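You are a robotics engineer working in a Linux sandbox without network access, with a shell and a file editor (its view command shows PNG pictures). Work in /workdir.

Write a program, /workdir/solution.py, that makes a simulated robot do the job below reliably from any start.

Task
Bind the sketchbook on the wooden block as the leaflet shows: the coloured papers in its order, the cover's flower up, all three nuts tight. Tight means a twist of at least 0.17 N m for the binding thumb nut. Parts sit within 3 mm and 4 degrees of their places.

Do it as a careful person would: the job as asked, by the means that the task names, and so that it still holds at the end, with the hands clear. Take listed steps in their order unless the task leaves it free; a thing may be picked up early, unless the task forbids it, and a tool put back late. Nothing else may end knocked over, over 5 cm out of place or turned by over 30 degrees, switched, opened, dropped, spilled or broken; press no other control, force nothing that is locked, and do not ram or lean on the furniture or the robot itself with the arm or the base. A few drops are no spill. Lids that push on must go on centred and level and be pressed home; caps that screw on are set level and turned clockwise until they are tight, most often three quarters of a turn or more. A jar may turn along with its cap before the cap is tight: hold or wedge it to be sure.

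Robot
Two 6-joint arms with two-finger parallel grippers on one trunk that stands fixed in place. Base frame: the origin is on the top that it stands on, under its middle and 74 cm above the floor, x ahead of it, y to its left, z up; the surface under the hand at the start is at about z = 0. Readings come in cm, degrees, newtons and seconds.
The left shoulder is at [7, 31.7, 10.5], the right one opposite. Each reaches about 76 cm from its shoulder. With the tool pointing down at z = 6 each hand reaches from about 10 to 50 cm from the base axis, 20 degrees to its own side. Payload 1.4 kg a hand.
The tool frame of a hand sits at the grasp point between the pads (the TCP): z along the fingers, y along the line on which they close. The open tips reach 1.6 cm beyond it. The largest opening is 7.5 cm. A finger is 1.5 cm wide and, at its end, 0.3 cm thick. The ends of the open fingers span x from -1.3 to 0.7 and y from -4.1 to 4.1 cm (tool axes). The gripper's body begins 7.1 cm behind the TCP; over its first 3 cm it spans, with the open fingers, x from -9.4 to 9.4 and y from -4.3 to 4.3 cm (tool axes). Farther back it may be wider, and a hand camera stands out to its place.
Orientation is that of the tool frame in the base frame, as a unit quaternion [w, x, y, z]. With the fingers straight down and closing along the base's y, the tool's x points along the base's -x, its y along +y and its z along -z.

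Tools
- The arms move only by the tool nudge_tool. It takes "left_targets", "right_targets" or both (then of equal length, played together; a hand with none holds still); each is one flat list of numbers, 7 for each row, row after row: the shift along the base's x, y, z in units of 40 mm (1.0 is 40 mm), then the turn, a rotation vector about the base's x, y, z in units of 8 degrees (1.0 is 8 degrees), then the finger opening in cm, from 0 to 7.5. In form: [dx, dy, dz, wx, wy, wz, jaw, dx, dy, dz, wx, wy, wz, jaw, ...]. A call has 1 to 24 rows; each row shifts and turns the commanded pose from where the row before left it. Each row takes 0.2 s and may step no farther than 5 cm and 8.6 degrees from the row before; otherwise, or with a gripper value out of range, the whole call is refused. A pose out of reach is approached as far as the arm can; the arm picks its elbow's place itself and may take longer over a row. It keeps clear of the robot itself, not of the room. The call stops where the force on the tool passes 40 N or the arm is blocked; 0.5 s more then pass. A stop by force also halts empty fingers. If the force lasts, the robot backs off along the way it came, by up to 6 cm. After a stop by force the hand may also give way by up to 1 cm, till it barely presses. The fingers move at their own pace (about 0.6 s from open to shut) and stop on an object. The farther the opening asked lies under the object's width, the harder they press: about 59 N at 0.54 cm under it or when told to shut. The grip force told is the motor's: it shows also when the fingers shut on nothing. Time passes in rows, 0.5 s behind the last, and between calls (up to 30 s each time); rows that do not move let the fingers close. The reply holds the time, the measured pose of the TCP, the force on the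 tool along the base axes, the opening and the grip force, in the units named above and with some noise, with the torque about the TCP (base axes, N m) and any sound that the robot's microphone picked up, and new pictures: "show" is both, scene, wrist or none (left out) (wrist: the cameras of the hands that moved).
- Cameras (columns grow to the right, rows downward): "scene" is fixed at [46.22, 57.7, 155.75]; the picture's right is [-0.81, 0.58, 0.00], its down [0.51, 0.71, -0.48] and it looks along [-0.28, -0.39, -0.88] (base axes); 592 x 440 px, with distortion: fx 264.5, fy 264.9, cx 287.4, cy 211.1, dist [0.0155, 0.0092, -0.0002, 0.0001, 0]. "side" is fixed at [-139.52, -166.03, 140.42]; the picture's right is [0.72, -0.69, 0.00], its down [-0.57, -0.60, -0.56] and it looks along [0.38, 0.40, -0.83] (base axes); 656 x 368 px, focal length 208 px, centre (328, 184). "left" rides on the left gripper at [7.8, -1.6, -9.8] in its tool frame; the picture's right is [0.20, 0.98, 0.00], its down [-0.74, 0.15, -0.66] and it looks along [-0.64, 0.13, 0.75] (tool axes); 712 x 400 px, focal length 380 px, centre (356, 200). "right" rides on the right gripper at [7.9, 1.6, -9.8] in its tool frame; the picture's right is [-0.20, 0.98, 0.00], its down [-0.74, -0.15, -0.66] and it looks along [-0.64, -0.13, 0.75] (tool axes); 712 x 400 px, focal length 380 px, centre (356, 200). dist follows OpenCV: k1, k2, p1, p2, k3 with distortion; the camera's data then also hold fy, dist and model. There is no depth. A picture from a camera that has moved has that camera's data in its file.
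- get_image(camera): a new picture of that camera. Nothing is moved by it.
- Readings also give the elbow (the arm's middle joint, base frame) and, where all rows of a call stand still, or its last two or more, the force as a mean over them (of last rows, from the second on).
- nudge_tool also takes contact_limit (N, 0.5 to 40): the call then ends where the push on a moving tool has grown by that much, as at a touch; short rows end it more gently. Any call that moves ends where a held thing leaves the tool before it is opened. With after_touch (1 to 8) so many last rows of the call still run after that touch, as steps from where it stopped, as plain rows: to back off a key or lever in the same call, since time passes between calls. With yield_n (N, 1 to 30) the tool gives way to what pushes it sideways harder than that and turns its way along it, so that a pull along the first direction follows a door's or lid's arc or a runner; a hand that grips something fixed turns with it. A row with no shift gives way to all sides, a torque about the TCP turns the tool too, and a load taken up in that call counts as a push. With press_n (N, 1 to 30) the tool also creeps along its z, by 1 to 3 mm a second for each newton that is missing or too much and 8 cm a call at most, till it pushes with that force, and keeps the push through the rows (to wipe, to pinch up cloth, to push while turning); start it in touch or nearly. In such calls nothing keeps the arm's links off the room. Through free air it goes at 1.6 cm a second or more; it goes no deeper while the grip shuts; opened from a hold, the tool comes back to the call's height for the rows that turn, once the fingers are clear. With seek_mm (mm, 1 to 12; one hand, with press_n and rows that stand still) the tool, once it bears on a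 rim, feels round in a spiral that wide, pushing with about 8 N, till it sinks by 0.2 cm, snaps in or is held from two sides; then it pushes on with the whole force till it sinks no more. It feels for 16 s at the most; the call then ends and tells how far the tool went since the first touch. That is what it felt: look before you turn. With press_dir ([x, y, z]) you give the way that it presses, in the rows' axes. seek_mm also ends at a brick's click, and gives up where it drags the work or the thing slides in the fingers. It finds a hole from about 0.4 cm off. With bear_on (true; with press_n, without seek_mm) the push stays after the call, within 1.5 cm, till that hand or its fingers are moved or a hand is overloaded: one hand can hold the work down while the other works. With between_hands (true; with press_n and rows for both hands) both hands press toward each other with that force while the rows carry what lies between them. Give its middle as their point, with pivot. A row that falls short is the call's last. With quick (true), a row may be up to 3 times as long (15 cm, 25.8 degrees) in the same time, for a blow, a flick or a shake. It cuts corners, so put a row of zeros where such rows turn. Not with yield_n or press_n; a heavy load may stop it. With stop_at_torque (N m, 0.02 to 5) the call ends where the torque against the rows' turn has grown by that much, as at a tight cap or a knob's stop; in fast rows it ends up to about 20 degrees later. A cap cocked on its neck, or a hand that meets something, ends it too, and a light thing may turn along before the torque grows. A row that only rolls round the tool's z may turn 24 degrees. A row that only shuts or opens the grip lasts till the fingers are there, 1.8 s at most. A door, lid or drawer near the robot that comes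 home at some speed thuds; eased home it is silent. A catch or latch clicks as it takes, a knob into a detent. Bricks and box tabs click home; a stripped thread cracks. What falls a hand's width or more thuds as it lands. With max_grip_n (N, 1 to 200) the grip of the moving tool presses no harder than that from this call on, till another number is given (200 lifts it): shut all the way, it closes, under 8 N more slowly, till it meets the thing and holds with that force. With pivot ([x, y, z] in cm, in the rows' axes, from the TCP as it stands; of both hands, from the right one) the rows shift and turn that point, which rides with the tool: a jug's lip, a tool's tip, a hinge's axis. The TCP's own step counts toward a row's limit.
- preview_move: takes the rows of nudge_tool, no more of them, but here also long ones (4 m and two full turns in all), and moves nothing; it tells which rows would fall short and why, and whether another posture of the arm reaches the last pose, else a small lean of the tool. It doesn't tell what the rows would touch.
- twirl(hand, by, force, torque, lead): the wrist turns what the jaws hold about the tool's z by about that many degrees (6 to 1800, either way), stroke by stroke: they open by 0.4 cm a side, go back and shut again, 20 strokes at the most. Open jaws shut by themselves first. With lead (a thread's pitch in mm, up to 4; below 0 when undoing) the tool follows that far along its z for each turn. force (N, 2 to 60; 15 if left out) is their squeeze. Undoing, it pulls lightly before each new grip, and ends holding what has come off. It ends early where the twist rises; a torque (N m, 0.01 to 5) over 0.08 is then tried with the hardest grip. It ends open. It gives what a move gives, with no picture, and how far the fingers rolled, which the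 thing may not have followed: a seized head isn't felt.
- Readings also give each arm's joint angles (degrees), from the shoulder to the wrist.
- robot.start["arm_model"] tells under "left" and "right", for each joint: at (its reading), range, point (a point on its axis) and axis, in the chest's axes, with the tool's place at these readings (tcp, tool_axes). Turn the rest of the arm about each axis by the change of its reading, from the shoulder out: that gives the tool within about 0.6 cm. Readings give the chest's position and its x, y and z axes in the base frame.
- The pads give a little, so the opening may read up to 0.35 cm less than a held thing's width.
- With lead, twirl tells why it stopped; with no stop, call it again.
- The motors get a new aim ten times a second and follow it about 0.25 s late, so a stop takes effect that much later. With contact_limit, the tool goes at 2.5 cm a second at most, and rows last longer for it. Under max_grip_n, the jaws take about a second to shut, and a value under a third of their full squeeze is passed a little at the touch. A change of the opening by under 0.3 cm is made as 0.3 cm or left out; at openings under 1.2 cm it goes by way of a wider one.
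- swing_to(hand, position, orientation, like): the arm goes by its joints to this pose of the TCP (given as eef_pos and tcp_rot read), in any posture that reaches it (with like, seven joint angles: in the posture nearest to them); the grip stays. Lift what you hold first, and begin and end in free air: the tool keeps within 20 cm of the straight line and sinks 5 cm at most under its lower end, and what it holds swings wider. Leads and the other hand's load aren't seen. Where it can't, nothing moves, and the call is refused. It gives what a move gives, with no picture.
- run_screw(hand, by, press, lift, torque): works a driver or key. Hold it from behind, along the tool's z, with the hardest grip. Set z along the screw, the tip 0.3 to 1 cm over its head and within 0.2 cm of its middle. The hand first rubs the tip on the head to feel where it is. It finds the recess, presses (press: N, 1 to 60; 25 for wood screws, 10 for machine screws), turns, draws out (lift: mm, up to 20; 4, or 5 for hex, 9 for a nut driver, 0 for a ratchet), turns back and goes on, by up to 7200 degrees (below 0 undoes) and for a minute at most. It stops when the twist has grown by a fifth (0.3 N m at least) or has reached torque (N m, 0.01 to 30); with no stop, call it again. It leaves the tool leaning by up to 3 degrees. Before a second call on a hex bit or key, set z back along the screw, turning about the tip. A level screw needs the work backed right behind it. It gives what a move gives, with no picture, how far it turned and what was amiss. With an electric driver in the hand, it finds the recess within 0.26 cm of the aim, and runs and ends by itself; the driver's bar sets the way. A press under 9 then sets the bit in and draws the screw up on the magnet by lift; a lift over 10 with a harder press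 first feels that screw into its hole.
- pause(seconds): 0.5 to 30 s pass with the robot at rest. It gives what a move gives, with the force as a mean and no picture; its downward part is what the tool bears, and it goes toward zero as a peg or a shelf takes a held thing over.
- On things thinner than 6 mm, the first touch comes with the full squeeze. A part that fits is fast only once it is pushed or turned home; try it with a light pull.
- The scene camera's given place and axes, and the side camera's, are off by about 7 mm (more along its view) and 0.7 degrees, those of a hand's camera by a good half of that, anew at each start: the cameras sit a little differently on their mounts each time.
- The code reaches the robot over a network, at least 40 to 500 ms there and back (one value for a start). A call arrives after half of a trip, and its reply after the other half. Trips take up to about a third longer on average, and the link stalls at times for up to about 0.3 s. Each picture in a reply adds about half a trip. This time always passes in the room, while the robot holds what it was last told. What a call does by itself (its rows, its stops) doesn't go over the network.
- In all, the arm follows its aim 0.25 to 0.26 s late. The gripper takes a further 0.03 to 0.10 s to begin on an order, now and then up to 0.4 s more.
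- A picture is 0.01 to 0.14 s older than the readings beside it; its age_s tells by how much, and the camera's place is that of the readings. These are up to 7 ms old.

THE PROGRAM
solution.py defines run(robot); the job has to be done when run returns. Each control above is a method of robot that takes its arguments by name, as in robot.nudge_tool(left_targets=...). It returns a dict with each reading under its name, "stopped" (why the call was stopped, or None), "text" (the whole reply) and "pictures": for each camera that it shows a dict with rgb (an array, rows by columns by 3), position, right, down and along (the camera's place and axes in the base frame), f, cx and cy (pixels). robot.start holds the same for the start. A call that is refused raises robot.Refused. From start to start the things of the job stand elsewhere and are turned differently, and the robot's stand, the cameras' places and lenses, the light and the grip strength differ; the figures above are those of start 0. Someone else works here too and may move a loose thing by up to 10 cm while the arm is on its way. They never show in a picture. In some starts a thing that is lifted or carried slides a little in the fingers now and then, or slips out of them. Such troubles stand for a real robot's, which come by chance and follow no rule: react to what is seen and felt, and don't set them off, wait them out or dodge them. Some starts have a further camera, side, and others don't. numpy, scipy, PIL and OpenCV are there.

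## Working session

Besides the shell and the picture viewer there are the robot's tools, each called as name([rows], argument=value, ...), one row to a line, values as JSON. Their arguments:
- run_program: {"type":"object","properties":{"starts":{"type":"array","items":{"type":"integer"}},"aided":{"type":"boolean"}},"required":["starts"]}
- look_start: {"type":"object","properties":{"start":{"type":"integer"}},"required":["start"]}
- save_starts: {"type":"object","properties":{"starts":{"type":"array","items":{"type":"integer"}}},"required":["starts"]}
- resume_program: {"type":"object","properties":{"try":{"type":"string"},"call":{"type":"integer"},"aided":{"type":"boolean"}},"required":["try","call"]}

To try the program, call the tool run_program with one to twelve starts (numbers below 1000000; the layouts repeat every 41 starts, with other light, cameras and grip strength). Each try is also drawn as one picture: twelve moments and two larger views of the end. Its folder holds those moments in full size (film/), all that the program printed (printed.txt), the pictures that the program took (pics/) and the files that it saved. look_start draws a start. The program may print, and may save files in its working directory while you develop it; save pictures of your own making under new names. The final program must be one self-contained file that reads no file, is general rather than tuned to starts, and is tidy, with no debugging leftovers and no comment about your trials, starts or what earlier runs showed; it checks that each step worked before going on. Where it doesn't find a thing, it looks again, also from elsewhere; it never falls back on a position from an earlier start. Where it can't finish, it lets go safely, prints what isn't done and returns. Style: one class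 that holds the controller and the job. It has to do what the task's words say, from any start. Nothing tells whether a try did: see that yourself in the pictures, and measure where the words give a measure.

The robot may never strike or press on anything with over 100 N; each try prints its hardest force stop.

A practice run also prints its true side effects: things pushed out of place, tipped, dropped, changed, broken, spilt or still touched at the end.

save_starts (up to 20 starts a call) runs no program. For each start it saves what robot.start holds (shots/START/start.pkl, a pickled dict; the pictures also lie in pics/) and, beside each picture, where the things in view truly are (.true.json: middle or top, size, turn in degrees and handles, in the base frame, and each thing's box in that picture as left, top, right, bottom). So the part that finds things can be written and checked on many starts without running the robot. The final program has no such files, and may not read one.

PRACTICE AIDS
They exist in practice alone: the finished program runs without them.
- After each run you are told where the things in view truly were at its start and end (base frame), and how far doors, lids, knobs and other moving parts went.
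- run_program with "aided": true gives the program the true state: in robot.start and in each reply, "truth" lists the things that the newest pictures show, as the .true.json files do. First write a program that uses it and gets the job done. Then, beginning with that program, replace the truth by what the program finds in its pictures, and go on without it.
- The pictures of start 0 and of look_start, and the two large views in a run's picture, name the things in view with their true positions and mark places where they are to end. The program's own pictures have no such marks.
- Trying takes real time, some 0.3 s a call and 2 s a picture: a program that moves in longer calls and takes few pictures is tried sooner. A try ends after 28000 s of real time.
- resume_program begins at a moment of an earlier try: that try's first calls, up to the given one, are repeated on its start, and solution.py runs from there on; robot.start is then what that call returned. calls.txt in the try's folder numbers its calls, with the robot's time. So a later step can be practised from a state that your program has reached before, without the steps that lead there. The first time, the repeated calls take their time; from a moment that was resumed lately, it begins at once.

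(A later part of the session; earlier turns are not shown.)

run_program(starts=[62,65,79,53,46,58,54,55,72,49,74,56], aided=true)

```text
start 62: the program ran to its end; ended at 1794 s after 962 calls; force stops 0; side effects: none; picture: runs/016_start62/film.png
truly, at the start (base frame, cm): post bar middle [14.9, 53.7, 0.6], turned 101.0 degrees; back cover middle [37.8, 8.5, 6.8], turned 90.0 degrees; white paper block middle [41.8, 59.5, 6.8], turned 90.0 degrees; yellow paper block middle [45.8, 8.5, 6.8], turned 90.0 degrees; pink paper block middle [45.8, 59.5, 6.8], turned 90.0 degrees; blue paper block middle [33.8, 8.5, 6.8], turned 90.0 degrees; green paper block middle [37.8, 59.5, 6.8], turned 90.0 degrees; brown paper block middle [41.8, 8.5, 6.8], turned 90.0 degrees; front cover middle [33.8, 59.5, 6.8], turned 90.0 degrees; spine strip middle [25.5, 7.0, 2.2], turned -90.0 degrees; binding thumb nut middle [27.5, 42.6, 1.5], turned -99.0 degrees; binding thumb nut middle [28.4, 31.9, 1.5], turned 104.0 degrees; yellow t-shirt middle [43.7, -21.0, 2.2], its own corners (two of the hem, then the upper outer ends) [[38.7, -23.3, 0.3], [44.1, -20.4, 0.2], [46.9, -27.2, 0.1], [39.3, -9.5, 0.1]], the middle of its top edge [48.2, -17.5, 0.2], 22% lying open; bookbinding board middle [35.0, 34.0, 2.0], turned -90.0 degrees; binding block middle [41.0, 34.0, 3.4], turned -90.0 degrees
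truly, at the end (base frame, cm): post bar middle [43.6, 33.9, 8.0], turned -90.0 degrees; back cover middle [38.8, 33.9, 6.1], turned 90.0 degrees; white paper block middle [38.8, 33.9, 6.4], turned -90.0 degrees; yellow paper block middle [38.8, 33.9, 6.9], turned 90.0 degrees; pink paper block middle [38.8, 33.9, 7.4], turned -90.0 degrees; blue paper block middle [38.8, 33.9, 7.9], turned 90.0 degrees; green paper block middle [38.7, 33.9, 8.4], turned -90.0 degrees; brown paper block middle [38.7, 33.9, 8.9], turned 90.0 degrees; front cover middle [38.7, 33.9, 9.3], turned -90.0 degrees; spine strip middle [43.6, 33.9, 9.7], turned 90.0 degrees; binding thumb nut middle [27.5, 42.6, 1.5], turned -99.0 degrees; binding thumb nut middle [28.4, 31.9, 1.5], turned 104.0 degrees; bookbinding board middle [35.0, 34.0, 2.0], turned -90.0 degrees; binding block middle [41.0, 34.0, 3.4], turned -90.0 degrees; yellow t-shirt middle [43.7, -21.0, 2.2], its own corners (two of the hem, then the upper outer ends) [[38.7, -23.3, 0.3], [44.1, -20.4, 0.2], [46.9, -27.2, 0.1], [39.3, -9.5, 0.1]], the middle of its top edge [48.2, -17.5, 0.2], 22% lying open
trouble: the nut 1 could not be picked up
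trouble: the nut 1 could not be picked up
trouble: the nut 1 could not be picked up
trouble: the nut 1 could not be picked up
Stopped, as the nut 1 could not be picked up. Not done: nut 1, nut 2, nut 3.
t 1794.1 cpu 153.631039595

start 65: the program ran to its end; ended at 262 s after 147 calls; force stops 0; side effects: none; picture: runs/016_start65/film.png
truly, at the start (base frame, cm): post bar middle [22.9, 32.8, 3.5], turned 156.0 degrees; back cover middle [32.8, 8.5, 6.8], turned 90.0 degrees; white paper block middle [36.8, 59.5, 6.8], turned 90.0 degrees; yellow paper block middle [40.8, 8.5, 6.8], turned 90.0 degrees; pink paper block middle [40.8, 59.5, 6.8], turned 90.0 degrees; blue paper block middle [28.8, 8.5, 6.8], turned 90.0 degrees; green paper block middle [32.8, 59.5, 6.8], turned 90.0 degrees; brown paper block middle [36.8, 8.5, 6.8], turned 90.0 degrees; front cover middle [28.8, 59.5, 6.8], turned 90.0 degrees; spine strip middle [20.5, 7.0, 2.2], turned -90.0 degrees; binding thumb nut middle [14.3, 42.5, 1.1], turned -153.0 degrees; binding thumb nut middle [25.1, 39.6, 1.5], turned -23.0 degrees; yellow t-shirt middle [38.7, -21.0, 2.2], its own corners (two of the hem, then the upper outer ends) [[33.7, -23.3, 0.3], [39.1, -20.4, 0.2], [41.9, -27.2, 0.1], [34.3, -9.5, 0.1]], the middle of its top edge [43.2, -17.5, 0.2], 22% lying open; bookbinding board middle [30.0, 34.0, 2.0], turned -90.0 degrees; binding block middle [36.0, 34.0, 3.4], turned -90.0 degrees
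truly, at the end (base frame, cm): post bar middle [22.9, 32.8, 3.5], turned 156.0 degrees; back cover middle [32.8, 8.5, 6.8], turned 90.0 degrees; white paper block middle [36.8, 59.5, 6.8], turned 90.0 degrees; yellow paper block middle [40.8, 8.5, 6.8], turned 90.0 degrees; pink paper block middle [40.8, 59.5, 6.8], turned 90.0 degrees; blue paper block middle [28.8, 8.5, 6.8], turned 90.0 degrees; green paper block middle [32.8, 59.5, 6.8], turned 90.0 degrees; brown paper block middle [36.8, 8.5, 6.8], turned 90.0 degrees; front cover middle [28.8, 59.5, 6.8], turned 90.0 degrees; spine strip middle [20.5, 7.0, 2.2], turned -90.0 degrees; binding thumb nut middle [32.3, 47.6, 1.5], turned -142.0 degrees; bookbinding board middle [30.0, 34.0, 2.0], turned -90.0 degrees; binding block middle [36.0, 34.0, 3.4], turned -90.0 degrees; yellow t-shirt middle [38.7, -21.0, 2.2], its own corners (two of the hem, then the upper outer ends) [[33.7, -23.3, 0.3], [39.1, -20.4, 0.2], [41.9, -27.2, 0.1], [34.3, -9.5, 0.1]], the middle of its top edge [43.2, -17.5, 0.2], 22% lying open; bookbinding leaflet middle [56.7, 34.1, 13.3], turned -90.0 degrees
trouble: a pose is out of reach
trouble: a pose is out of reach
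trouble: a pose is out of reach
trouble: a pose is out of reach
Stopped, as a pose is out of reach. Not done: survey, post bar, clearing the nuts, back cover, white paper, yellow paper, pink paper, blue paper, green paper, brown paper, front cover, spine strip, nut 1, nut 2, nut 3.
t 261.4 cpu 67.214258488

start 79: the program ran to its end; ended at 279 s after 147 calls; force stops 0; side effects: none; picture: runs/016_start79/film.png
truly, at the start (base frame, cm): post bar middle [22.6, 64.2, 3.5], turned -70.0 degrees; back cover middle [32.8, 8.5, 6.8], turned 90.0 degrees; white paper block middle [36.8, 59.5, 6.8], turned 90.0 degrees; yellow paper block middle [40.8, 8.5, 6.8], turned 90.0 degrees; pink paper block middle [40.8, 59.5, 6.8], turned 90.0 degrees; blue paper block middle [28.8, 8.5, 6.8], turned 90.0 degrees; green paper block middle [32.8, 59.5, 6.8], turned 90.0 degrees; brown paper block middle [36.8, 8.5, 6.8], turned 90.0 degrees; front cover middle [28.8, 59.5, 6.8], turned 90.0 degrees; spine strip middle [20.5, 7.0, 2.2], turned -90.0 degrees; binding thumb nut middle [41.5, 45.7, 1.5], turned 78.0 degrees; binding block middle [36.0, 34.0, 3.4], turned -90.0 degrees; yellow t-shirt middle [38.7, -21.0, 2.2], its own corners (two of the hem, then the upper outer ends) [[33.7, -23.3, 0.3], [39.1, -20.4, 0.2], [41.9, -27.2, 0.1], [34.3, -9.5, 0.1]], the middle of its top edge [43.2, -17.5, 0.2], 22% lying open; bookbinding board middle [30.0, 34.0, 2.0], turned -90.0 degrees; bookbinding leaflet middle [57.0, 34.0, 13.3], turned -90.0 degrees; white drawing board middle [37.0, 17.0, -29.1], turned -90.0 degrees
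truly, at the end (base frame, cm): post bar middle [22.6, 64.2, 3.5], turned -70.0 degrees; back cover middle [32.8, 8.5, 6.8], turned 90.0 degrees; white paper block middle [36.8, 59.5, 6.8], turned 90.0 degrees; yellow paper block middle [40.8, 8.5, 6.8], turned 90.0 degrees; pink paper block middle [40.8, 59.5, 6.8], turned 90.0 degrees; blue paper block middle [28.8, 8.5, 6.8], turned 90.0 degrees; green paper block middle [32.8, 59.5, 6.8], turned 90.0 degrees; brown paper block middle [36.8, 8.5, 6.8], turned 90.0 degrees; front cover middle [28.8, 59.5, 6.8], turned 90.0 degrees; spine strip middle [20.5, 7.0, 2.2], turned -90.0 degrees; binding thumb nut middle [41.5, 45.7, 1.5], turned 78.0 degrees; bookbinding board middle [30.0, 34.0, 2.0], turned -90.0 degrees; binding block middle [36.0, 34.0, 3.4], turned -90.0 degrees; yellow t-shirt middle [38.7, -21.0, 2.2], its own corners (two of the hem, then the upper outer ends) [[33.7, -23.3, 0.3], [39.1, -20.4, 0.2], [41.9, -27.2, 0.1], [34.3, -9.5, 0.1]], the middle of its top edge [43.2, -17.5, 0.2], 22% lying open; bookbinding leaflet middle [57.0, 34.0, 13.3], turned -90.0 degrees
trouble: a pose is out of reach
trouble: a pose is out of reach
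trouble: a pose is out of reach
trouble: a pose is out of reach
Stopped, as a pose is out of reach. Not done: survey, post bar, clearing the nuts, back cover, white paper, yellow paper, pink paper, blue paper, green paper, brown paper, front cover, spine strip, nut 1, nut 2, nut 3.
t 278.9 cpu 84.613913415

start 53: the program ran to its end; ended at 774 s after 430 calls; force stops 0; side effects: none; picture: runs/016_start53/film.png
truly, at the start (base frame, cm): post bar middle [22.1, 58.6, 3.5], turned 139.0 degrees; back cover middle [37.8, 8.5, 6.8], turned 90.0 degrees; white paper block middle [41.8, 59.5, 6.8], turned 90.0 degrees; yellow paper block middle [45.8, 8.5, 6.8], turned 90.0 degrees; pink paper block middle [45.8, 59.5, 6.8], turned 90.0 degrees; blue paper block middle [33.8, 8.5, 6.8], turned 90.0 degrees; green paper block middle [37.8, 59.5, 6.8], turned 90.0 degrees; brown paper block middle [41.8, 8.5, 6.8], turned 90.0 degrees; front cover middle [33.8, 59.5, 6.8], turned 90.0 degrees; spine strip middle [25.5, 7.0, 2.2], turned -90.0 degrees; binding thumb nut middle [19.3, 49.4, 1.1], turned 113.0 degrees; binding thumb nut middle [15.3, 37.6, 0.6], turned -104.0 degrees; binding thumb nut middle [44.1, 47.1, 1.5], turned -167.0 degrees; yellow t-shirt middle [43.7, -21.0, 2.2], its own corners (two of the hem, then the upper outer ends) [[38.7, -23.3, 0.3], [44.1, -20.4, 0.2], [46.9, -27.2, 0.1], [39.3, -9.5, 0.1]], the middle of its top edge [48.2, -17.5, 0.2], 22% lying open; bookbinding board middle [35.0, 34.0, 2.0], turned -90.0 degrees; binding block middle [41.0, 34.0, 3.4], turned -90.0 degrees
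truly, at the end (base frame, cm): post bar middle [43.6, 33.9, 8.0], turned 90.0 degrees; back cover middle [38.8, 33.9, 6.1], turned 90.0 degrees; white paper block middle [38.8, 33.9, 6.4], turned -90.0 degrees; yellow paper block middle [38.8, 33.9, 6.9], turned 90.0 degrees; pink paper block middle [38.8, 33.9, 7.4], turned -90.0 degrees; blue paper block middle [38.8, 33.9, 7.9], turned 90.0 degrees; green paper block middle [38.8, 33.9, 8.4], turned -90.0 degrees; brown paper block middle [38.8, 33.8, 8.9], turned 90.0 degrees; front cover middle [38.8, 33.9, 9.3], turned -90.0 degrees; spine strip middle [25.5, 7.0, 2.2], turned -90.0 degrees; binding thumb nut middle [19.3, 49.4, 1.0], turned 112.0 degrees; binding thumb nut middle [44.1, 47.1, 1.5], turned -167.0 degrees; yellow t-shirt middle [43.7, -21.0, 2.2], its own corners (two of the hem, then the upper outer ends) [[38.7, -23.3, 0.3], [44.1, -20.4, 0.2], [46.9, -27.2, 0.1], [39.3, -9.5, 0.1]], the middle of its top edge [48.2, -17.5, 0.2], 22% lying open; binding block middle [41.0, 34.0, 3.4], turned -90.0 degrees; bookbinding board middle [35.0, 34.0, 2.0], turned -90.0 degrees
trouble: there is no way to grasp the strip
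trouble: there is no way to grasp the strip
trouble: there is no way to grasp the strip
trouble: there is no way to grasp the strip
Stopped, as there is no way to grasp the strip. Not done: spine strip, nut 1, nut 2, nut 3.
t 773.4 cpu 54.318535882

start 46: the program ran to its end; ended at 332 s after 206 calls; force stops 0; side effects: none; picture: runs/016_start46/film.png
truly, at the start (base frame, cm): post bar middle [18.6, 64.2, 3.3], turned -36.0 degrees; back cover middle [37.8, 8.5, 6.8], turned 90.0 degrees; white paper block middle [41.8, 59.5, 6.8], turned 90.0 degrees; yellow paper block middle [45.8, 8.5, 6.8], turned 90.0 degrees; pink paper block middle [45.8, 59.5, 6.8], turned 90.0 degrees; blue paper block middle [33.8, 8.5, 6.8], turned 90.0 degrees; green paper block middle [37.8, 59.5, 6.8], turned 90.0 degrees; brown paper block middle [41.8, 8.5, 6.8], turned 90.0 degrees; front cover middle [33.8, 59.5, 6.8], turned 90.0 degrees; spine strip middle [25.5, 7.0, 2.2], turned -90.0 degrees; binding thumb nut middle [43.7, 47.5, 1.5], turned -46.0 degrees; binding thumb nut middle [23.0, 27.6, 1.5], turned -102.0 degrees; binding thumb nut middle [20.6, 2.1, 1.5], turned 19.0 degrees; yellow t-shirt middle [43.7, -21.0, 2.2], its own corners (two of the hem, then the upper outer ends) [[38.7, -23.3, 0.3], [44.1, -20.4, 0.2], [46.9, -27.2, 0.1], [39.3, -9.5, 0.1]], the middle of its top edge [48.2, -17.5, 0.2], 22% lying open; bookbinding board middle [35.0, 34.0, 2.0], turned -90.0 degrees; binding block middle [41.0, 34.0, 3.4], turned -90.0 degrees
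truly, at the end (base frame, cm): post bar middle [43.6, 34.0, 8.0], turned -90.0 degrees; white paper block middle [38.8, 33.9, 6.5], turned -90.0 degrees; yellow paper block middle [45.8, 8.5, 6.8], turned 90.0 degrees; pink paper block middle [45.8, 59.5, 6.8], turned 90.0 degrees; blue paper block middle [33.8, 8.5, 6.8], turned 90.0 degrees; green paper block middle [37.8, 59.5, 6.8], turned 90.0 degrees; brown paper block middle [41.8, 8.5, 6.8], turned 90.0 degrees; front cover middle [33.8, 59.5, 6.8], turned 90.0 degrees; spine strip middle [25.5, 7.0, 2.2], turned -90.0 degrees; binding thumb nut middle [43.7, 47.5, 1.5], turned -46.0 degrees; binding thumb nut middle [23.0, 27.6, 1.5], turned -102.0 degrees; binding thumb nut middle [20.6, 2.1, 1.5], turned 19.0 degrees; binding block middle [41.0, 34.0, 3.4], turned -90.0 degrees; bookbinding leaflet middle [61.7, 26.1, 13.3], turned -90.0 degrees; bookbinding board middle [35.0, 34.0, 2.0], turned -90.0 degrees
trouble: the yellow paper is not in its rack
trouble: the yellow paper is not in its rack
trouble: the yellow paper is not in its rack
trouble: the yellow paper is not in its rack
Stopped, as the yellow paper is not in its rack. Not done: yellow paper, pink paper, blue paper, green paper, brown paper, front cover, spine strip, nut 1, nut 2, nut 3.
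t 331.0 cpu 35.793482542

start 58: the program ran to its end; ended at 298 s after 144 calls; force stops 0; side effects: none; picture: runs/016_start58/film.png
truly, at the start (base frame, cm): post bar middle [13.6, 71.6, 3.3], turned -123.0 degrees; back cover middle [32.8, 13.5, 6.8], turned 90.0 degrees; white paper block middle [36.8, 64.5, 6.8], turned 90.0 degrees; yellow paper block middle [40.8, 13.5, 6.8], turned 90.0 degrees; pink paper block middle [40.8, 64.5, 6.8], turned 90.0 degrees; blue paper block middle [28.8, 13.5, 6.8], turned 90.0 degrees; green paper block middle [32.8, 64.5, 6.8], turned 90.0 degrees; brown paper block middle [36.8, 13.5, 6.8], turned 90.0 degrees; front cover middle [28.8, 64.5, 6.8], turned 90.0 degrees; spine strip middle [20.5, 12.0, 2.2], turned -90.0 degrees; binding thumb nut middle [14.0, 52.5, 0.8], turned 169.0 degrees; binding thumb nut middle [24.2, 34.1, 1.5], turned 150.0 degrees; binding block middle [36.0, 39.0, 3.4], turned -90.0 degrees; bookbinding board middle [30.0, 39.0, 2.0], turned -90.0 degrees; yellow t-shirt middle [38.7, -16.0, 2.2], its own corners (two of the hem, then the upper outer ends) [[33.7, -18.3, 0.3], [39.1, -15.4, 0.2], [41.9, -22.2, 0.1], [34.3, -4.5, 0.1]], the middle of its top edge [43.2, -12.5, 0.2], 22% lying open; bookbinding leaflet middle [57.0, 39.0, 13.3], turned -90.0 degrees
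truly, at the end (base frame, cm): post bar middle [13.6, 71.6, 3.3], turned -123.0 degrees; back cover middle [32.8, 13.5, 6.8], turned 90.0 degrees; white paper block middle [36.8, 64.5, 6.8], turned 90.0 degrees; yellow paper block middle [40.8, 13.5, 6.8], turned 90.0 degrees; pink paper block middle [40.8, 64.5, 6.8], turned 90.0 degrees; blue paper block middle [28.8, 13.5, 6.8], turned 90.0 degrees; green paper block middle [32.8, 64.5, 6.8], turned 90.0 degrees; brown paper block middle [36.8, 13.5, 6.8], turned 90.0 degrees; front cover middle [28.8, 64.5, 6.8], turned 90.0 degrees; spine strip middle [20.5, 12.0, 2.2], turned -90.0 degrees; binding thumb nut middle [16.7, 34.4, 1.5], turned -47.0 degrees; binding thumb nut middle [24.2, 34.1, 1.5], turned 150.0 degrees; bookbinding board middle [30.0, 39.0, 2.0], turned -90.0 degrees; binding block middle [36.0, 39.0, 3.4], turned -90.0 degrees; yellow t-shirt middle [38.7, -16.0, 2.2], its own corners (two of the hem, then the upper outer ends) [[33.7, -18.3, 0.3], [39.1, -15.4, 0.2], [41.9, -22.2, 0.1], [34.3, -4.5, 0.1]], the middle of its top edge [43.2, -12.5, 0.2], 22% lying open; bookbinding leaflet middle [57.0, 39.0, 13.3], turned -90.0 degrees
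trouble: a pose is out of reach
trouble: a pose is out of reach
trouble: a pose is out of reach
trouble: a pose is out of reach
Stopped, as a pose is out of reach. Not done: survey, post bar, clearing the nuts, back cover, white paper, yellow paper, pink paper, blue paper, green paper, brown paper, front cover, spine strip, nut 1, nut 2, nut 3.
t 297.4 cpu 73.94928899

start 54: the program ran to its end; ended at 1006 s after 645 calls; force stops 0; side effects: cover front is still touched; picture: runs/016_start54/film.png
truly, at the start (base frame, cm): post bar middle [44.5, 43.9, 3.5], turned -95.0 degrees; back cover middle [32.8, 8.5, 6.8], turned 90.0 degrees; white paper block middle [36.8, 59.5, 6.8], turned 90.0 degrees; yellow paper block middle [40.8, 8.5, 6.8], turned 90.0 degrees; pink paper block middle [40.8, 59.5, 6.8], turned 90.0 degrees; blue paper block middle [28.8, 8.5, 6.8], turned 90.0 degrees; green paper block middle [32.8, 59.5, 6.8], turned 90.0 degrees; brown paper block middle [36.8, 8.5, 6.8], turned 90.0 degrees; front cover middle [28.8, 59.5, 6.8], turned 90.0 degrees; spine strip middle [20.5, 7.0, 2.2], turned -90.0 degrees; binding thumb nut middle [17.8, 62.7, 1.5], turned -115.0 degrees; binding thumb nut middle [10.6, 42.3, 0.6], turned -60.0 degrees; yellow t-shirt middle [38.7, -21.0, 2.2], its own corners (two of the hem, then the upper outer ends) [[33.7, -23.3, 0.3], [39.1, -20.4, 0.2], [41.9, -27.2, 0.1], [34.3, -9.5, 0.1]], the middle of its top edge [43.2, -17.5, 0.2], 22% lying open; bookbinding board middle [30.0, 34.0, 2.0], turned -90.0 degrees; binding block middle [36.0, 34.0, 3.4], turned -90.0 degrees
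truly, at the end (base frame, cm): post bar middle [38.8, 33.9, 8.0], turned -90.0 degrees; back cover middle [34.0, 33.8, 6.1], turned 91.0 degrees; white paper block middle [34.0, 33.8, 6.4], turned -89.0 degrees; yellow paper block middle [34.0, 33.8, 6.9], turned 90.0 degrees; pink paper block middle [34.0, 33.9, 7.4], turned -90.0 degrees; blue paper block middle [34.0, 33.8, 7.9], turned 90.0 degrees; green paper block middle [34.0, 33.8, 8.4], turned -89.0 degrees; brown paper block middle [33.9, 33.8, 8.9], turned 90.0 degrees; front cover middle [34.4, 33.7, 12.1], turned -90.0 degrees; spine strip middle [20.5, 7.0, 2.2], turned -90.0 degrees; binding thumb nut middle [17.8, 62.7, 1.5], turned -115.0 degrees; binding block middle [36.0, 34.0, 3.4], turned -90.0 degrees; bookbinding board middle [30.0, 34.0, 2.0], turned -90.0 degrees; bookbinding leaflet middle [57.0, 34.0, 13.3], turned -90.0 degrees
trouble: the green paper did not go over the posts
trouble: the green paper did not go over the posts
trouble: the brown paper did not go over the posts
trouble: the brown paper did not go over the posts
trouble: the brown paper did not go over the posts
trouble: the front cover did not go over the posts
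trouble: the front cover did not go over the posts
trouble: the front cover did not go over the posts
trouble: the front cover did not go over the posts
Stopped, as the front cover did not go over the posts. Not done: front cover, spine strip, nut 1, nut 2, nut 3.
t 1006.1 cpu 76.743261579

start 55: the program ran to its end; ended at 260 s after 147 calls; force stops 0; side effects: none; picture: runs/016_start55/film.png
truly, at the start (base frame, cm): post bar middle [18.6, 58.9, 3.5], turned -79.0 degrees; back cover middle [32.8, 8.5, 6.8], turned 90.0 degrees; white paper block middle [36.8, 59.5, 6.8], turned 90.0 degrees; yellow paper block middle [40.8, 8.5, 6.8], turned 90.0 degrees; pink paper block middle [40.8, 59.5, 6.8], turned 90.0 degrees; blue paper block middle [28.8, 8.5, 6.8], turned 90.0 degrees; green paper block middle [32.8, 59.5, 6.8], turned 90.0 degrees; brown paper block middle [36.8, 8.5, 6.8], turned 90.0 degrees; front cover middle [28.8, 59.5, 6.8], turned 90.0 degrees; spine strip middle [20.5, 7.0, 2.2], turned -90.0 degrees; binding thumb nut middle [13.7, 44.8, 0.6], turned 180.0 degrees; binding thumb nut middle [22.3, 42.0, 1.5], turned 8.0 degrees; binding block middle [36.0, 34.0, 3.4], turned -90.0 degrees; yellow t-shirt middle [38.7, -21.0, 2.2], its own corners (two of the hem, then the upper outer ends) [[33.7, -23.3, 0.3], [39.1, -20.4, 0.2], [41.9, -27.2, 0.1], [34.3, -9.5, 0.1]], the middle of its top edge [43.2, -17.5, 0.2], 22% lying open; bookbinding board middle [30.0, 34.0, 2.0], turned -90.0 degrees; bookbinding leaflet middle [57.0, 34.0, 13.3], turned -90.0 degrees
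truly, at the end (base frame, cm): post bar middle [18.6, 58.9, 3.5], turned -79.0 degrees; back cover middle [32.8, 8.5, 6.8], turned 90.0 degrees; white paper block middle [36.8, 59.5, 6.8], turned 90.0 degrees; yellow paper block middle [40.8, 8.5, 6.8], turned 90.0 degrees; pink paper block middle [40.8, 59.5, 6.8], turned 90.0 degrees; blue paper block middle [28.8, 8.5, 6.8], turned 90.0 degrees; green paper block middle [32.8, 59.5, 6.8], turned 90.0 degrees; brown paper block middle [36.8, 8.5, 6.8], turned 90.0 degrees; front cover middle [28.8, 59.5, 6.8], turned 90.0 degrees; spine strip middle [20.5, 7.0, 2.2], turned -90.0 degrees; binding thumb nut middle [13.7, 44.8, 0.6], turned 180.0 degrees; binding thumb nut middle [22.3, 42.0, 1.5], turned 8.0 degrees; yellow t-shirt middle [38.7, -21.0, 2.2], its own corners (two of the hem, then the upper outer ends) [[33.7, -23.3, 0.3], [39.1, -20.4, 0.2], [41.9, -27.2, 0.1], [34.3, -9.5, 0.1]], the middle of its top edge [43.2, -17.5, 0.2], 22% lying open; binding block middle [36.0, 34.0, 3.4], turned -90.0 degrees; bookbinding board middle [30.0, 34.0, 2.0], turned -90.0 degrees; bookbinding leaflet middle [57.0, 34.0, 13.3], turned -90.0 degrees
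trouble: a pose is out of reach
trouble: a pose is out of reach
trouble: a pose is out of reach
trouble: a pose is out of reach
Stopped, as a pose is out of reach. Not done: survey, post bar, clearing the nuts, back cover, white paper, yellow paper, pink paper, blue paper, green paper, brown paper, front cover, spine strip, nut 1, nut 2, nut 3.
t 259.5 cpu 77.644497244

start 72: the program ran to its end; ended at 729 s after 520 calls; force stops 0; side effects: post bar is still touched; binding nut is still touched; picture: runs/016_start72/film.png
truly, at the start (base frame, cm): post bar middle [26.6, 41.6, 3.5], turned -35.0 degrees; back cover middle [37.8, 8.5, 6.8], turned 90.0 degrees; white paper block middle [41.8, 59.5, 6.8], turned 90.0 degrees; yellow paper block middle [45.8, 8.5, 6.8], turned 90.0 degrees; pink paper block middle [45.8, 59.5, 6.8], turned 90.0 degrees; blue paper block middle [33.8, 8.5, 6.8], turned 90.0 degrees; green paper block middle [37.8, 59.5, 6.8], turned 90.0 degrees; brown paper block middle [41.8, 8.5, 6.8], turned 90.0 degrees; front cover middle [33.8, 59.5, 6.8], turned 90.0 degrees; spine strip middle [25.5, 7.0, 2.2], turned -90.0 degrees; binding thumb nut middle [44.7, 49.0, 1.5], turned 164.0 degrees; binding thumb nut middle [19.0, 32.6, 0.8], turned -66.0 degrees; binding thumb nut middle [37.4, 46.8, 1.5], turned -72.0 degrees; yellow t-shirt middle [43.7, -21.0, 2.2], its own corners (two of the hem, then the upper outer ends) [[38.7, -23.3, 0.3], [44.1, -20.4, 0.2], [46.9, -27.2, 0.1], [39.3, -9.5, 0.1]], the middle of its top edge [48.2, -17.5, 0.2], 22% lying open; bookbinding board middle [35.0, 34.0, 2.0], turned -90.0 degrees; binding block middle [41.0, 34.0, 3.4], turned -90.0 degrees
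truly, at the end (base frame, cm): post bar middle [43.6, 33.9, 8.0], turned -90.0 degrees; back cover middle [38.8, 33.9, 6.0], turned 90.0 degrees; blue paper block middle [38.8, 33.8, 7.9], turned 90.0 degrees; green paper block middle [38.8, 33.8, 8.4], turned -90.0 degrees; brown paper block middle [38.8, 33.8, 8.9], turned 90.0 degrees; front cover middle [38.8, 33.8, 9.3], turned -90.0 degrees; spine strip middle [43.6, 33.9, 9.7], turned 90.0 degrees; binding thumb nut middle [44.7, 49.0, 1.5], turned 164.0 degrees; binding thumb nut middle [42.7, 33.8, 11.0], turned -34.0 degrees; binding block middle [41.0, 34.0, 3.4], turned -90.0 degrees; bookbinding board middle [35.0, 34.0, 2.0], turned -90.0 degrees; bookbinding leaflet middle [62.1, 32.1, 13.3], turned -90.0 degrees; yellow t-shirt middle [43.7, -21.0, 2.2], its own corners (two of the hem, then the upper outer ends) [[38.7, -23.3, 0.3], [44.1, -20.4, 0.2], [46.9, -27.2, 0.1], [39.3, -9.5, 0.1]], the middle of its top edge [48.2, -17.5, 0.2], 22% lying open
trouble: a pose is out of reach
trouble: a pose is out of reach
trouble: a pose is out of reach
trouble: a pose is out of reach
Stopped, as a pose is out of reach. Not done: nut 1, nut 2, nut 3.
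t 728.9 cpu 62.050856561

start 49: the program ran to its end; ended at 267 s after 145 calls; force stops 0; side effects: none; picture: runs/016_start49/film.png
truly, at the start (base frame, cm): back cover middle [37.8, 8.5, 6.8], turned 90.0 degrees; white paper block middle [41.8, 59.5, 6.8], turned 90.0 degrees; yellow paper block middle [45.8, 8.5, 6.8], turned 90.0 degrees; blue paper block middle [33.8, 8.5, 6.8], turned 90.0 degrees; green paper block middle [37.8, 59.5, 6.8], turned 90.0 degrees; brown paper block middle [41.8, 8.5, 6.8], turned 90.0 degrees; front cover middle [33.8, 59.5, 6.8], turned 90.0 degrees; spine strip middle [25.5, 7.0, 2.2], turned -90.0 degrees; binding thumb nut middle [34.2, 48.0, 1.5], turned -139.0 degrees; binding thumb nut middle [32.2, 40.3, 1.5], turned -124.0 degrees; yellow t-shirt middle [43.7, -21.0, 2.2], its own corners (two of the hem, then the upper outer ends) [[38.7, -23.3, 0.3], [44.1, -20.4, 0.2], [46.9, -27.2, 0.1], [39.3, -9.5, 0.1]], the middle of its top edge [48.2, -17.5, 0.2], 22% lying open; bookbinding board middle [35.0, 34.0, 2.0], turned -90.0 degrees; binding block middle [41.0, 34.0, 3.4], turned -90.0 degrees
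truly, at the end (base frame, cm): post bar middle [26.0, 30.9, 3.5], turned 157.0 degrees; back cover middle [37.8, 8.5, 6.8], turned 90.0 degrees; white paper block middle [41.8, 59.5, 6.8], turned 90.0 degrees; yellow paper block middle [45.8, 8.5, 6.8], turned 90.0 degrees; pink paper block middle [45.8, 59.5, 6.8], turned 90.0 degrees; blue paper block middle [33.8, 8.5, 6.8], turned 90.0 degrees; green paper block middle [37.8, 59.5, 6.8], turned 90.0 degrees; brown paper block middle [41.8, 8.5, 6.8], turned 90.0 degrees; front cover middle [33.8, 59.5, 6.8], turned 90.0 degrees; spine strip middle [25.5, 7.0, 2.2], turned -90.0 degrees; binding thumb nut middle [34.2, 48.0, 1.5], turned -139.0 degrees; binding thumb nut middle [19.3, 18.8, 1.1], turned -138.0 degrees; binding thumb nut middle [32.2, 40.3, 1.5], turned -124.0 degrees; bookbinding board middle [35.0, 34.0, 2.0], turned -90.0 degrees; binding block middle [41.0, 34.0, 3.4], turned -90.0 degrees; yellow t-shirt middle [43.7, -21.0, 2.2], its own corners (two of the hem, then the upper outer ends) [[38.7, -23.3, 0.3], [44.1, -20.4, 0.2], [46.9, -27.2, 0.1], [39.3, -9.5, 0.1]], the middle of its top edge [48.2, -17.5, 0.2], 22% lying open
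trouble: a pose is out of reach
trouble: a pose is out of reach
trouble: a pose is out of reach
trouble: a pose is out of reach
Stopped, as a pose is out of reach. Not done: survey, post bar, clearing the nuts, back cover, white paper, yellow paper, pink paper, blue paper, green paper, brown paper, front cover, spine strip, nut 1, nut 2, nut 3.
t 266.8 cpu 73.519450839

start 74: the program ran to its end; ended at 2294 s after 1386 calls; force stops 0; side effects: none; picture: runs/016_start74/film.png
truly, at the start (base frame, cm): post bar middle [20.7, 64.7, 3.5], turned -16.0 degrees; back cover middle [37.8, 8.5, 6.8], turned 90.0 degrees; white paper block middle [41.8, 59.5, 6.8], turned 90.0 degrees; yellow paper block middle [45.8, 8.5, 6.8], turned 90.0 degrees; pink paper block middle [45.8, 59.5, 6.8], turned 90.0 degrees; blue paper block middle [33.8, 8.5, 6.8], turned 90.0 degrees; green paper block middle [37.8, 59.5, 6.8], turned 90.0 degrees; brown paper block middle [41.8, 8.5, 6.8], turned 90.0 degrees; front cover middle [33.8, 59.5, 6.8], turned 90.0 degrees; spine strip middle [25.5, 7.0, 2.2], turned -90.0 degrees; yellow t-shirt middle [43.7, -21.0, 2.2], its own corners (two of the hem, then the upper outer ends) [[38.7, -23.3, 0.3], [44.1, -20.4, 0.2], [46.9, -27.2, 0.1], [39.3, -9.5, 0.1]], the middle of its top edge [48.2, -17.5, 0.2], 22% lying open; bookbinding board middle [35.0, 34.0, 2.0], turned -90.0 degrees; binding block middle [41.0, 34.0, 3.4], turned -90.0 degrees
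truly, at the end (base frame, cm): post bar middle [43.7, 34.1, 8.1], turned -90.0 degrees; back cover middle [38.9, 34.0, 6.1], turned 90.0 degrees; white paper block middle [38.9, 34.0, 6.4], turned -90.0 degrees; yellow paper block middle [38.9, 34.0, 6.9], turned 90.0 degrees; pink paper block middle [38.9, 34.1, 7.4], turned -90.0 degrees; blue paper block middle [38.9, 34.1, 7.9], turned 90.0 degrees; green paper block middle [38.9, 34.1, 8.4], turned -90.0 degrees; brown paper block middle [38.9, 34.1, 8.9], turned 90.0 degrees; front cover middle [38.9, 34.1, 9.3], turned -90.0 degrees; spine strip middle [43.7, 34.1, 9.6], turned 89.0 degrees; binding thumb nut middle [19.2, 26.7, 1.0], turned 158.0 degrees; binding thumb nut middle [43.7, 34.1, 10.5], turned -52.0 degrees; bookbinding board middle [35.0, 34.0, 2.0], turned -90.0 degrees; binding block middle [41.0, 34.0, 3.4], turned -90.0 degrees; yellow t-shirt middle [43.7, -21.0, 2.2], its own corners (two of the hem, then the upper outer ends) [[38.7, -23.3, 0.3], [44.1, -20.4, 0.2], [46.9, -27.2, 0.1], [39.3, -9.5, 0.1]], the middle of its top edge [48.2, -17.5, 0.2], 22% lying open; paint kit board middle [41.0, 29.0, -17.4], turned -90.0 degrees
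trouble: the nut 2 could not be picked up
trouble: the nut 2 could not be picked up
trouble: the nut 2 could not be picked up
trouble: the nut 2 could not be picked up
Stopped, as the nut 2 could not be picked up. Not done: nut 2, nut 3.
t 2293.6 cpu 185.972068952

start 56: the program ran to its end; ended at 488 s after 337 calls; force stops 0; side effects: none; picture: runs/016_start56/film.png
truly, at the start (base frame, cm): post bar middle [24.4, 56.0, 3.5], turned -34.0 degrees; back cover middle [37.8, 8.5, 6.8], turned 90.0 degrees; white paper block middle [41.8, 59.5, 6.8], turned 90.0 degrees; yellow paper block middle [45.8, 8.5, 6.8], turned 90.0 degrees; pink paper block middle [45.8, 59.5, 6.8], turned 90.0 degrees; blue paper block middle [33.8, 8.5, 6.8], turned 90.0 degrees; green paper block middle [37.8, 59.5, 6.8], turned 90.0 degrees; brown paper block middle [41.8, 8.5, 6.8], turned 90.0 degrees; front cover middle [33.8, 59.5, 6.8], turned 90.0 degrees; spine strip middle [25.5, 7.0, 2.2], turned -90.0 degrees; binding thumb nut middle [27.8, 39.1, 1.5], turned 91.0 degrees; binding thumb nut middle [23.8, 32.2, 1.5], turned 123.0 degrees; binding thumb nut middle [31.3, 29.7, 1.5], turned 25.0 degrees; yellow t-shirt middle [43.7, -21.0, 2.2], its own corners (two of the hem, then the upper outer ends) [[38.7, -23.3, 0.3], [44.1, -20.4, 0.2], [46.9, -27.2, 0.1], [39.3, -9.5, 0.1]], the middle of its top edge [48.2, -17.5, 0.2], 22% lying open; bookbinding board middle [35.0, 34.0, 2.0], turned -90.0 degrees; binding block middle [41.0, 34.0, 3.4], turned -90.0 degrees
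truly, at the end (base frame, cm): post bar middle [43.6, 33.9, 8.0], turned -90.0 degrees; white paper block middle [38.8, 33.9, 6.4], turned -90.0 degrees; yellow paper block middle [38.8, 33.9, 6.9], turned 90.0 degrees; pink paper block middle [38.8, 33.9, 7.4], turned -90.0 degrees; blue paper block middle [33.8, 8.5, 6.8], turned 90.0 degrees; green paper block middle [37.8, 59.5, 6.8], turned 90.0 degrees; brown paper block middle [41.8, 8.5, 6.8], turned 90.0 degrees; front cover middle [33.8, 59.5, 6.8], turned 90.0 degrees; spine strip middle [25.5, 7.0, 2.2], turned -90.0 degrees; binding block middle [41.0, 34.0, 3.4], turned -90.0 degrees; bookbinding board middle [35.0, 34.0, 2.0], turned -90.0 degrees; bookbinding leaflet middle [61.8, 35.0, 13.3], turned -91.0 degrees
trouble: the left hand missed the blue paper
trouble: the left hand missed the blue paper
trouble: the left hand missed the blue paper
trouble: the left hand missed the blue paper
Stopped, as the left hand missed the blue paper. Not done: blue paper, green paper, brown paper, front cover, spine strip, nut 1, nut 2, nut 3.
t 487.9 cpu 44.588540607
```

```bash
cd /workdir; for s in 65 49; do echo == $s; grep -n -m1 -B14 TROUBLE runs/016_start$s/dev.log | cut -c1-170; done; echo; for s in 62 53 46 54 72 74 56; do echo $s $(grep "locate right" runs/016_start$s/dev.log | head -5 | awk '{print $4,$5}') $(grep -m5 -A1 "route right" runs/016_start$s/dev.log | tail -2 | cut -c1-100); done
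```

```text
== 65
24- 23  route left 0 vias to [ 30. -20. 102.  75.   0.  30.] 0.1s
25- 25 locate left 0.93 621  [-0.03 -0.04 -0.06 | 0.08 0.02 -0.02]
26- 25 detect 12 10s [('bar', '[-13.09 -1.29 1.18 | -0.31 -0.34 66.23]')]  truth [-13.1  -1.2   3.5] y156 t0
27- 25 detect 12 4s [('nut 1', '[-3.73 13.61 1.52 | -0.30 1.73 -0.00]'), ('nut 2', '[-10.92 5.58 1.44 | 3.86 1.74 -0.00]'), ('nut 3', '[-21.74 8.50 1.09 | -85.16 9.68 154
28- 25  route left 0 vias to [ 60. -15.  92.  75.   0.   0.] 0.0s
29- 27  step right [-2.00 0.00 3.00 | 0.00 0.00 0.00] went [-1.68 -0.01 2.85 | -0.01 -0.47 -0.00] F[ 0.  1. -2.] T[ 0.   -0.07 -0.02] w7.50
30- 27  route right 0 vias to [60. 25. 50. 85. 40. 90.] 0.0s
31- 29 locate right 0.94 967  [0.39 0.90 -1.03 | -4.44 -0.90 -0.14]
32- 29  route right 0 vias to [45. 15. 67. 85. 40. 90.] 0.0s
33- 31 locate right 0.98 754  [0.19 0.16 -0.03 | -0.13 0.21 -0.15]
34- 31  route right 0 vias to [60. 20. 62. 70.  0.  0.] 0.0s
35- 33 locate right 0.89 987  [0.13 -0.10 -0.23 | 0.57 0.08 -0.10]
36- 33  route right 0 vias to [ 70.  20.  62.  85. -40. -90.] 0.0s
37- 35 locate right 0.97 1127  [0.15 -0.06 -0.04 | -0.12 0.44 -0.16]
38: 35 TROUBLE a pose is out of reach
== 49
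24- 23  route left 0 vias to [ 30. -20. 102.  75.   0.  30.] 0.1s
25- 25 locate left 0.86 642  [0.00 -0.07 -0.05 | 0.16 -0.03 -0.11]
26- 25 detect 12 11s [('bar', '[-15.00 -3.10 1.29 | -0.06 -0.15 67.13]')]  truth [-15.   -3.1   3.5] y157 t0
27- 25 detect 12 4s [('nut 1', '[-6.83 14.00 1.51 | -2.17 2.92 -0.00]'), ('nut 2', '[-8.84 6.31 1.50 | 0.58 3.16 0.01]'), ('nut 3', None)]  truth [-6.8 14.   1.5] y-139 t
28- 25  route left 0 vias to [ 60. -15.  92.  75.   0.   0.] 0.0s
29- 27  step right [-2.00 0.00 3.00 | 0.00 0.00 0.00] went [-1.94 -0.05 2.92 | 0.00 -0.02 -0.00] F[ 1. -0. -2.] T[-0.01 -0.01  0.01] w7.50
30- 27  route right 0 vias to [60. 25. 50. 85. 40. 90.] 0.1s
31- 29 locate right 0.91 679  [-1.80 -0.64 -0.64 | 1.31 -3.32 2.05]
32- 29  route right 0 vias to [45. 15. 67. 85. 40. 90.] 0.0s
33- 31 locate right 0.97 821  [-0.13 -0.17 0.04 | 0.18 0.16 -0.19]
34- 31  route right 0 vias to [60. 20. 62. 70.  0.  0.] 0.1s
35- 33 locate right 0.93 1072  [0.12 -0.06 0.02 | -0.67 0.18 0.08]
36- 33  route right 0 vias to [ 70.  20.  62.  85. -40. -90.] 0.1s
37- 35 locate right 0.95 1378  [-0.02 -0.03 0.02 | -0.12 -0.02 -0.18]
38: 35 TROUBLE a pose is out of reach

62 0.85 736 0.94 661 0.87 1113 0.91 1312 0.84 221 35 route right 0 vias to [ 77. 39. 73. 1. -52. 114.] 0.1s 38 line right [-10.83 -4.5 20.29] err [0.07 0.03 0.14 | 0.48 0.06 0.41] F[-2. -5. -1.] T[-0.01
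53 0.92 801 0.96 629 0.92 1104 0.96 1357 0.87 202 35 route right 0 vias to [ 76. 38. 75. 0. -50. 116.] 0.1s 38 locate right 0.87 202 [0.01 -0.13 0.30 | 0.65 0.17 0.54]
46 0.90 752 0.97 708 0.93 1118 0.95 1306 0.91 271 35 route right 0 vias to [ 77. 38. 73. 1. -52. 115.] 0.1s 38 line right [-10.83 -4.5 20.29] err [-0.05 -0.03 -0.00 | 0.03 -0.20 0.04] F[0. 2. 0.] T[-0.04
54 0.94 984 0.95 949 0.86 971 0.92 1478 0.85 254 35 route right 1 vias to [ 83. 38. 74. 6. -59. 118.] 0.6s 38 line right [-10.83 -4.5 20.29] err [0.08 0.08 -0.00 | 0.22 -0.24 0.11] F[ 1. -4. -0.] T[-0.0
72 0.85 945 0.93 858 0.89 1156 0.92 1388 0.85 246 35 route right 0 vias to [ 76. 38. 74. 2. -50. 117.] 0.3s 38 locate right 0.85 246 [0.04 -0.16 0.28 | 0.55 0.10 0.42]
74 0.88 847 0.94 826 0.92 1174 0.93 1478 0.87 261 35 route right 0 vias to [ 76. 39. 74. 3. -49. 117.] 0.2s 38 locate right 0.87 261 [-0.08 -0.28 0.19 | 0.10 0.05 0.22]
56 0.93 806 0.96 664 0.92 1155 0.94 1378 0.82 257 35 route right 0 vias to [ 79. 39. 73. -1. -56. 116.] 0.4s 38 line right [-10.83 -4.5 20.29] err [0.06 0.10 0.08 | 0.33 -0.13 0.00] F[-0. -1. -0.] T[-0.04
```

```bash
cd /workdir && echo == 46; grep -m1 -B6 -A6 TROUBLE runs/016_start46/dev.log | cut -c1-170; echo == 56;  grep -m1 -B9 -A2 TROUBLE runs/016_start56/dev.log | cut -c1-170; echo == 54;  grep -m1 -B14 -A1 TROUBLE runs/016_start54/dev.log | cut -c1-190
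```

```text
== 46
168 MARK white paper t 290.7
169  jaws left 2.6 F[1. 1. 0.] T[ 0.03 -0.03  0.01] w2.60 g 0.0
169  route left 1 vias to [-10.  29.  63.  81. -36.  86.] 0.4s
178  line left [  4.8  -16.55  15.61] err [-2.87 17.70 8.70 | 44.39 -62.45 -120.39] F[-0.  1.  1.] T[ 0.17 -0.04 -0.24] w2.60 room 6
179 locate left 0.95 985  [-0.01 -0.14 0.06 | 0.15 -0.16 -0.43]
179 sight yellow paper 0.00 0 at [4.80 -25.50 6.80 | 0.00 90.00 0.00] d [0.00 0.00 0.00 | 0.00 0.00 0.00] truth [  4.8 -25.5   6.8] y90 t90
179 TROUBLE the yellow paper is not in its rack
180  jaws left 2.6 F[-0.  1.  1.] T[ 0.18 -0.04 -0.26] w2.60 g 0.1
180  route left 2 vias to [-10.  29.  63.  81. -36.  86.] 0.2s
190  line left [  4.8  -16.55  15.61] err [-2.26 16.34 8.09 | 42.72 -64.07 -121.99] F[-1.  1. -1.] T[ 0.11 -0.05 -0.29] w2.60 room 6
191 locate left 0.96 957  [0.00 0.04 0.03 | 0.17 -0.11 -0.13]
191 sight yellow paper 0.00 0 at [4.80 -25.50 6.80 | 0.00 90.00 0.00] d [0.00 0.00 0.00 | 0.00 0.00 0.00] truth [  4.8 -25.5   6.8] y90 t90
191 TROUBLE the yellow paper is not in its rack
== 56
281  jaws left 2.6 F[-0. -1. -1.] T[ 0.01 -0.04  0.04] w2.62 g 0.0
281  route left 2 vias to [-13.   0.  98.  72. -35.  73.] 0.4s
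287  line left [ -7.2  -16.55  15.61] err [3.21 3.16 3.44 | -0.16 -4.51 11.72] F[-0.  0.  0.] T[ 0.01 -0.02  0.02] w2.62 room 17
288 locate left 0.98 454  [0.00 0.09 0.02 | 0.05 -0.13 0.04]
288 sight blue paper 1.00 211 at [-7.19 -25.50 6.80 | 0.03 89.89 -0.03] d [0.01 -0.00 0.00 | 0.00 -0.11 -0.04] truth [ -7.2 -25.5   6.8] y90 t90
292  line left [ -7.2 -19.7  11.1] err [3.22 6.40 7.94 | -0.12 -4.39 11.64] F[ 1. -0. -0.] T[0.01 0.02 0.  ] w2.62 room 17
293  jaws left 0 F[-1. -0. -1.] T[ 0.05 -0.03  0.04] w0.00 g 42.6
294  jaws left 2.6 F[-2. -1. -1.] T[0.01 0.   0.02] w2.59 g 0.1
295  step left [-0.98 3.08 4.45 | 0.00 0.00 0.00] went [-1.07 2.98 4.40 | -0.03 0.30 0.20] F[-2. -1. -2.] T[ 0.03 -0.03  0.  ] w2.59
295 TROUBLE the left hand missed the blue paper
296  jaws left 2.6 F[-1.  0. -2.] T[-0.01 -0.04  0.03] w2.59 g 0.0
296  route left 1 vias to [-13.   0.  98.  72. -35.  73.] 0.1s
== 54
358 sight green paper 1.00 190 at [-1.78 -0.07 11.52 | 0.00 3.18 -0.31] d [0.01 -0.01 -0.02 | 0.00 0.03 0.03] truth [-1.7 -0.1 11.5] y-90 t3
359  step right [-0.06 0.02 0.00 | 0.00 0.05 -0.04] went [-0.21 0.10 0.07 | 0.07 -0.04 0.18] F[ 0. -3. -1.] T[ 0.01  0.02 -0.01] w0.42
360 sight green paper 1.00 189 at [-1.97 0.06 11.63 | 0.03 2.98 -0.17] d [0.04 0.01 0.03 | -0.04 -0.15 -0.04] truth [-1.9  0.  11.6] y-90 t3
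361  step right [0.06 -0.06 -0.06 | -0.02 0.17 -0.14] went [-0.03 0.02 0.03 | 0.06 -0.04 -0.18] F[-1. -3. -0.] T[ 0.   -0.02  0.03] w0.42
362 sight green paper 1.00 189 at [-2.01 0.07 11.67 | 0.12 2.96 -0.34] d [-0.02 0.00 0.00 | 0.02 0.02 0.01] truth [-2.   0.  11.6] y-90 t3
363  step right [0.09 -0.08 -0.08 | -0.08 0.20 -0.02] went [0.15 -0.08 -0.11 | 0.25 0.54 -0.11] F[2. 3. 0.] T[-0.01  0.02  0.01] w0.42
364 sight green paper 0.99 186 at [-2.02 0.05 11.44 | 0.41 3.67 -0.27] d [-0.17 0.06 -0.09 | 0.05 0.17 0.18] truth [-2.   0.  11.4] y-90 t4
365  step right [0.10 -0.05 0.05 | -0.29 -0.27 -0.05] went [0.08 -0.06 0.00 | -0.43 -0.21 -0.11] F[ 0.  1. -0.] T[-0.01  0.04 -0.02] w0.42
366 sight green paper 1.00 188 at [-2.02 0.05 11.46 | -0.17 3.25 -0.28] d [-0.10 0.07 0.03 | -0.15 -0.21 0.11] truth [-2.   0.  11.4] y-90 t3
367  line right [-6.55 -4.65 10.73] err [0.03 -0.08 0.74 | 1.02 -0.30 0.06] F[-0. -1.  2.] T[-0.04 -0.12  0.  ] w0.42 room 22
368 sight green paper 0.98 186 at [-1.84 -0.08 11.37 | 1.12 2.96 -0.26] d [-0.09 0.03 0.16 | 0.08 -0.00 0.02] truth [-1.8 -0.1 11.3] y-90 t3
369  line right [-6.38 -4.69  9.88] err [-0.03 0.03 1.29 | 2.97 -0.76 -0.04] F[ 0. -3.  5.] T[-0.1  -0.44 -0.01] w0.43 room 22
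370 sight green paper 1.00 189 at [-1.65 -0.04 11.43 | 2.96 1.84 -0.40] d [0.06 -0.03 0.17 | -0.03 -0.66 -0.10] truth [-1.6 -0.1 11.4] y-90 t4
371  line right [-6.62 -4.66 14.27] err [0.03 0.06 -1.81 | -3.03 0.77 -0.06] F[ 1.  0. -0.] T[ 0.06 -0.11  0.05] w0.43 room 21
371 TROUBLE the green paper did not go over the posts
371  route left 0 vias to [ 33.  -8.  95.  70. -26. -99.] 0.0s
```

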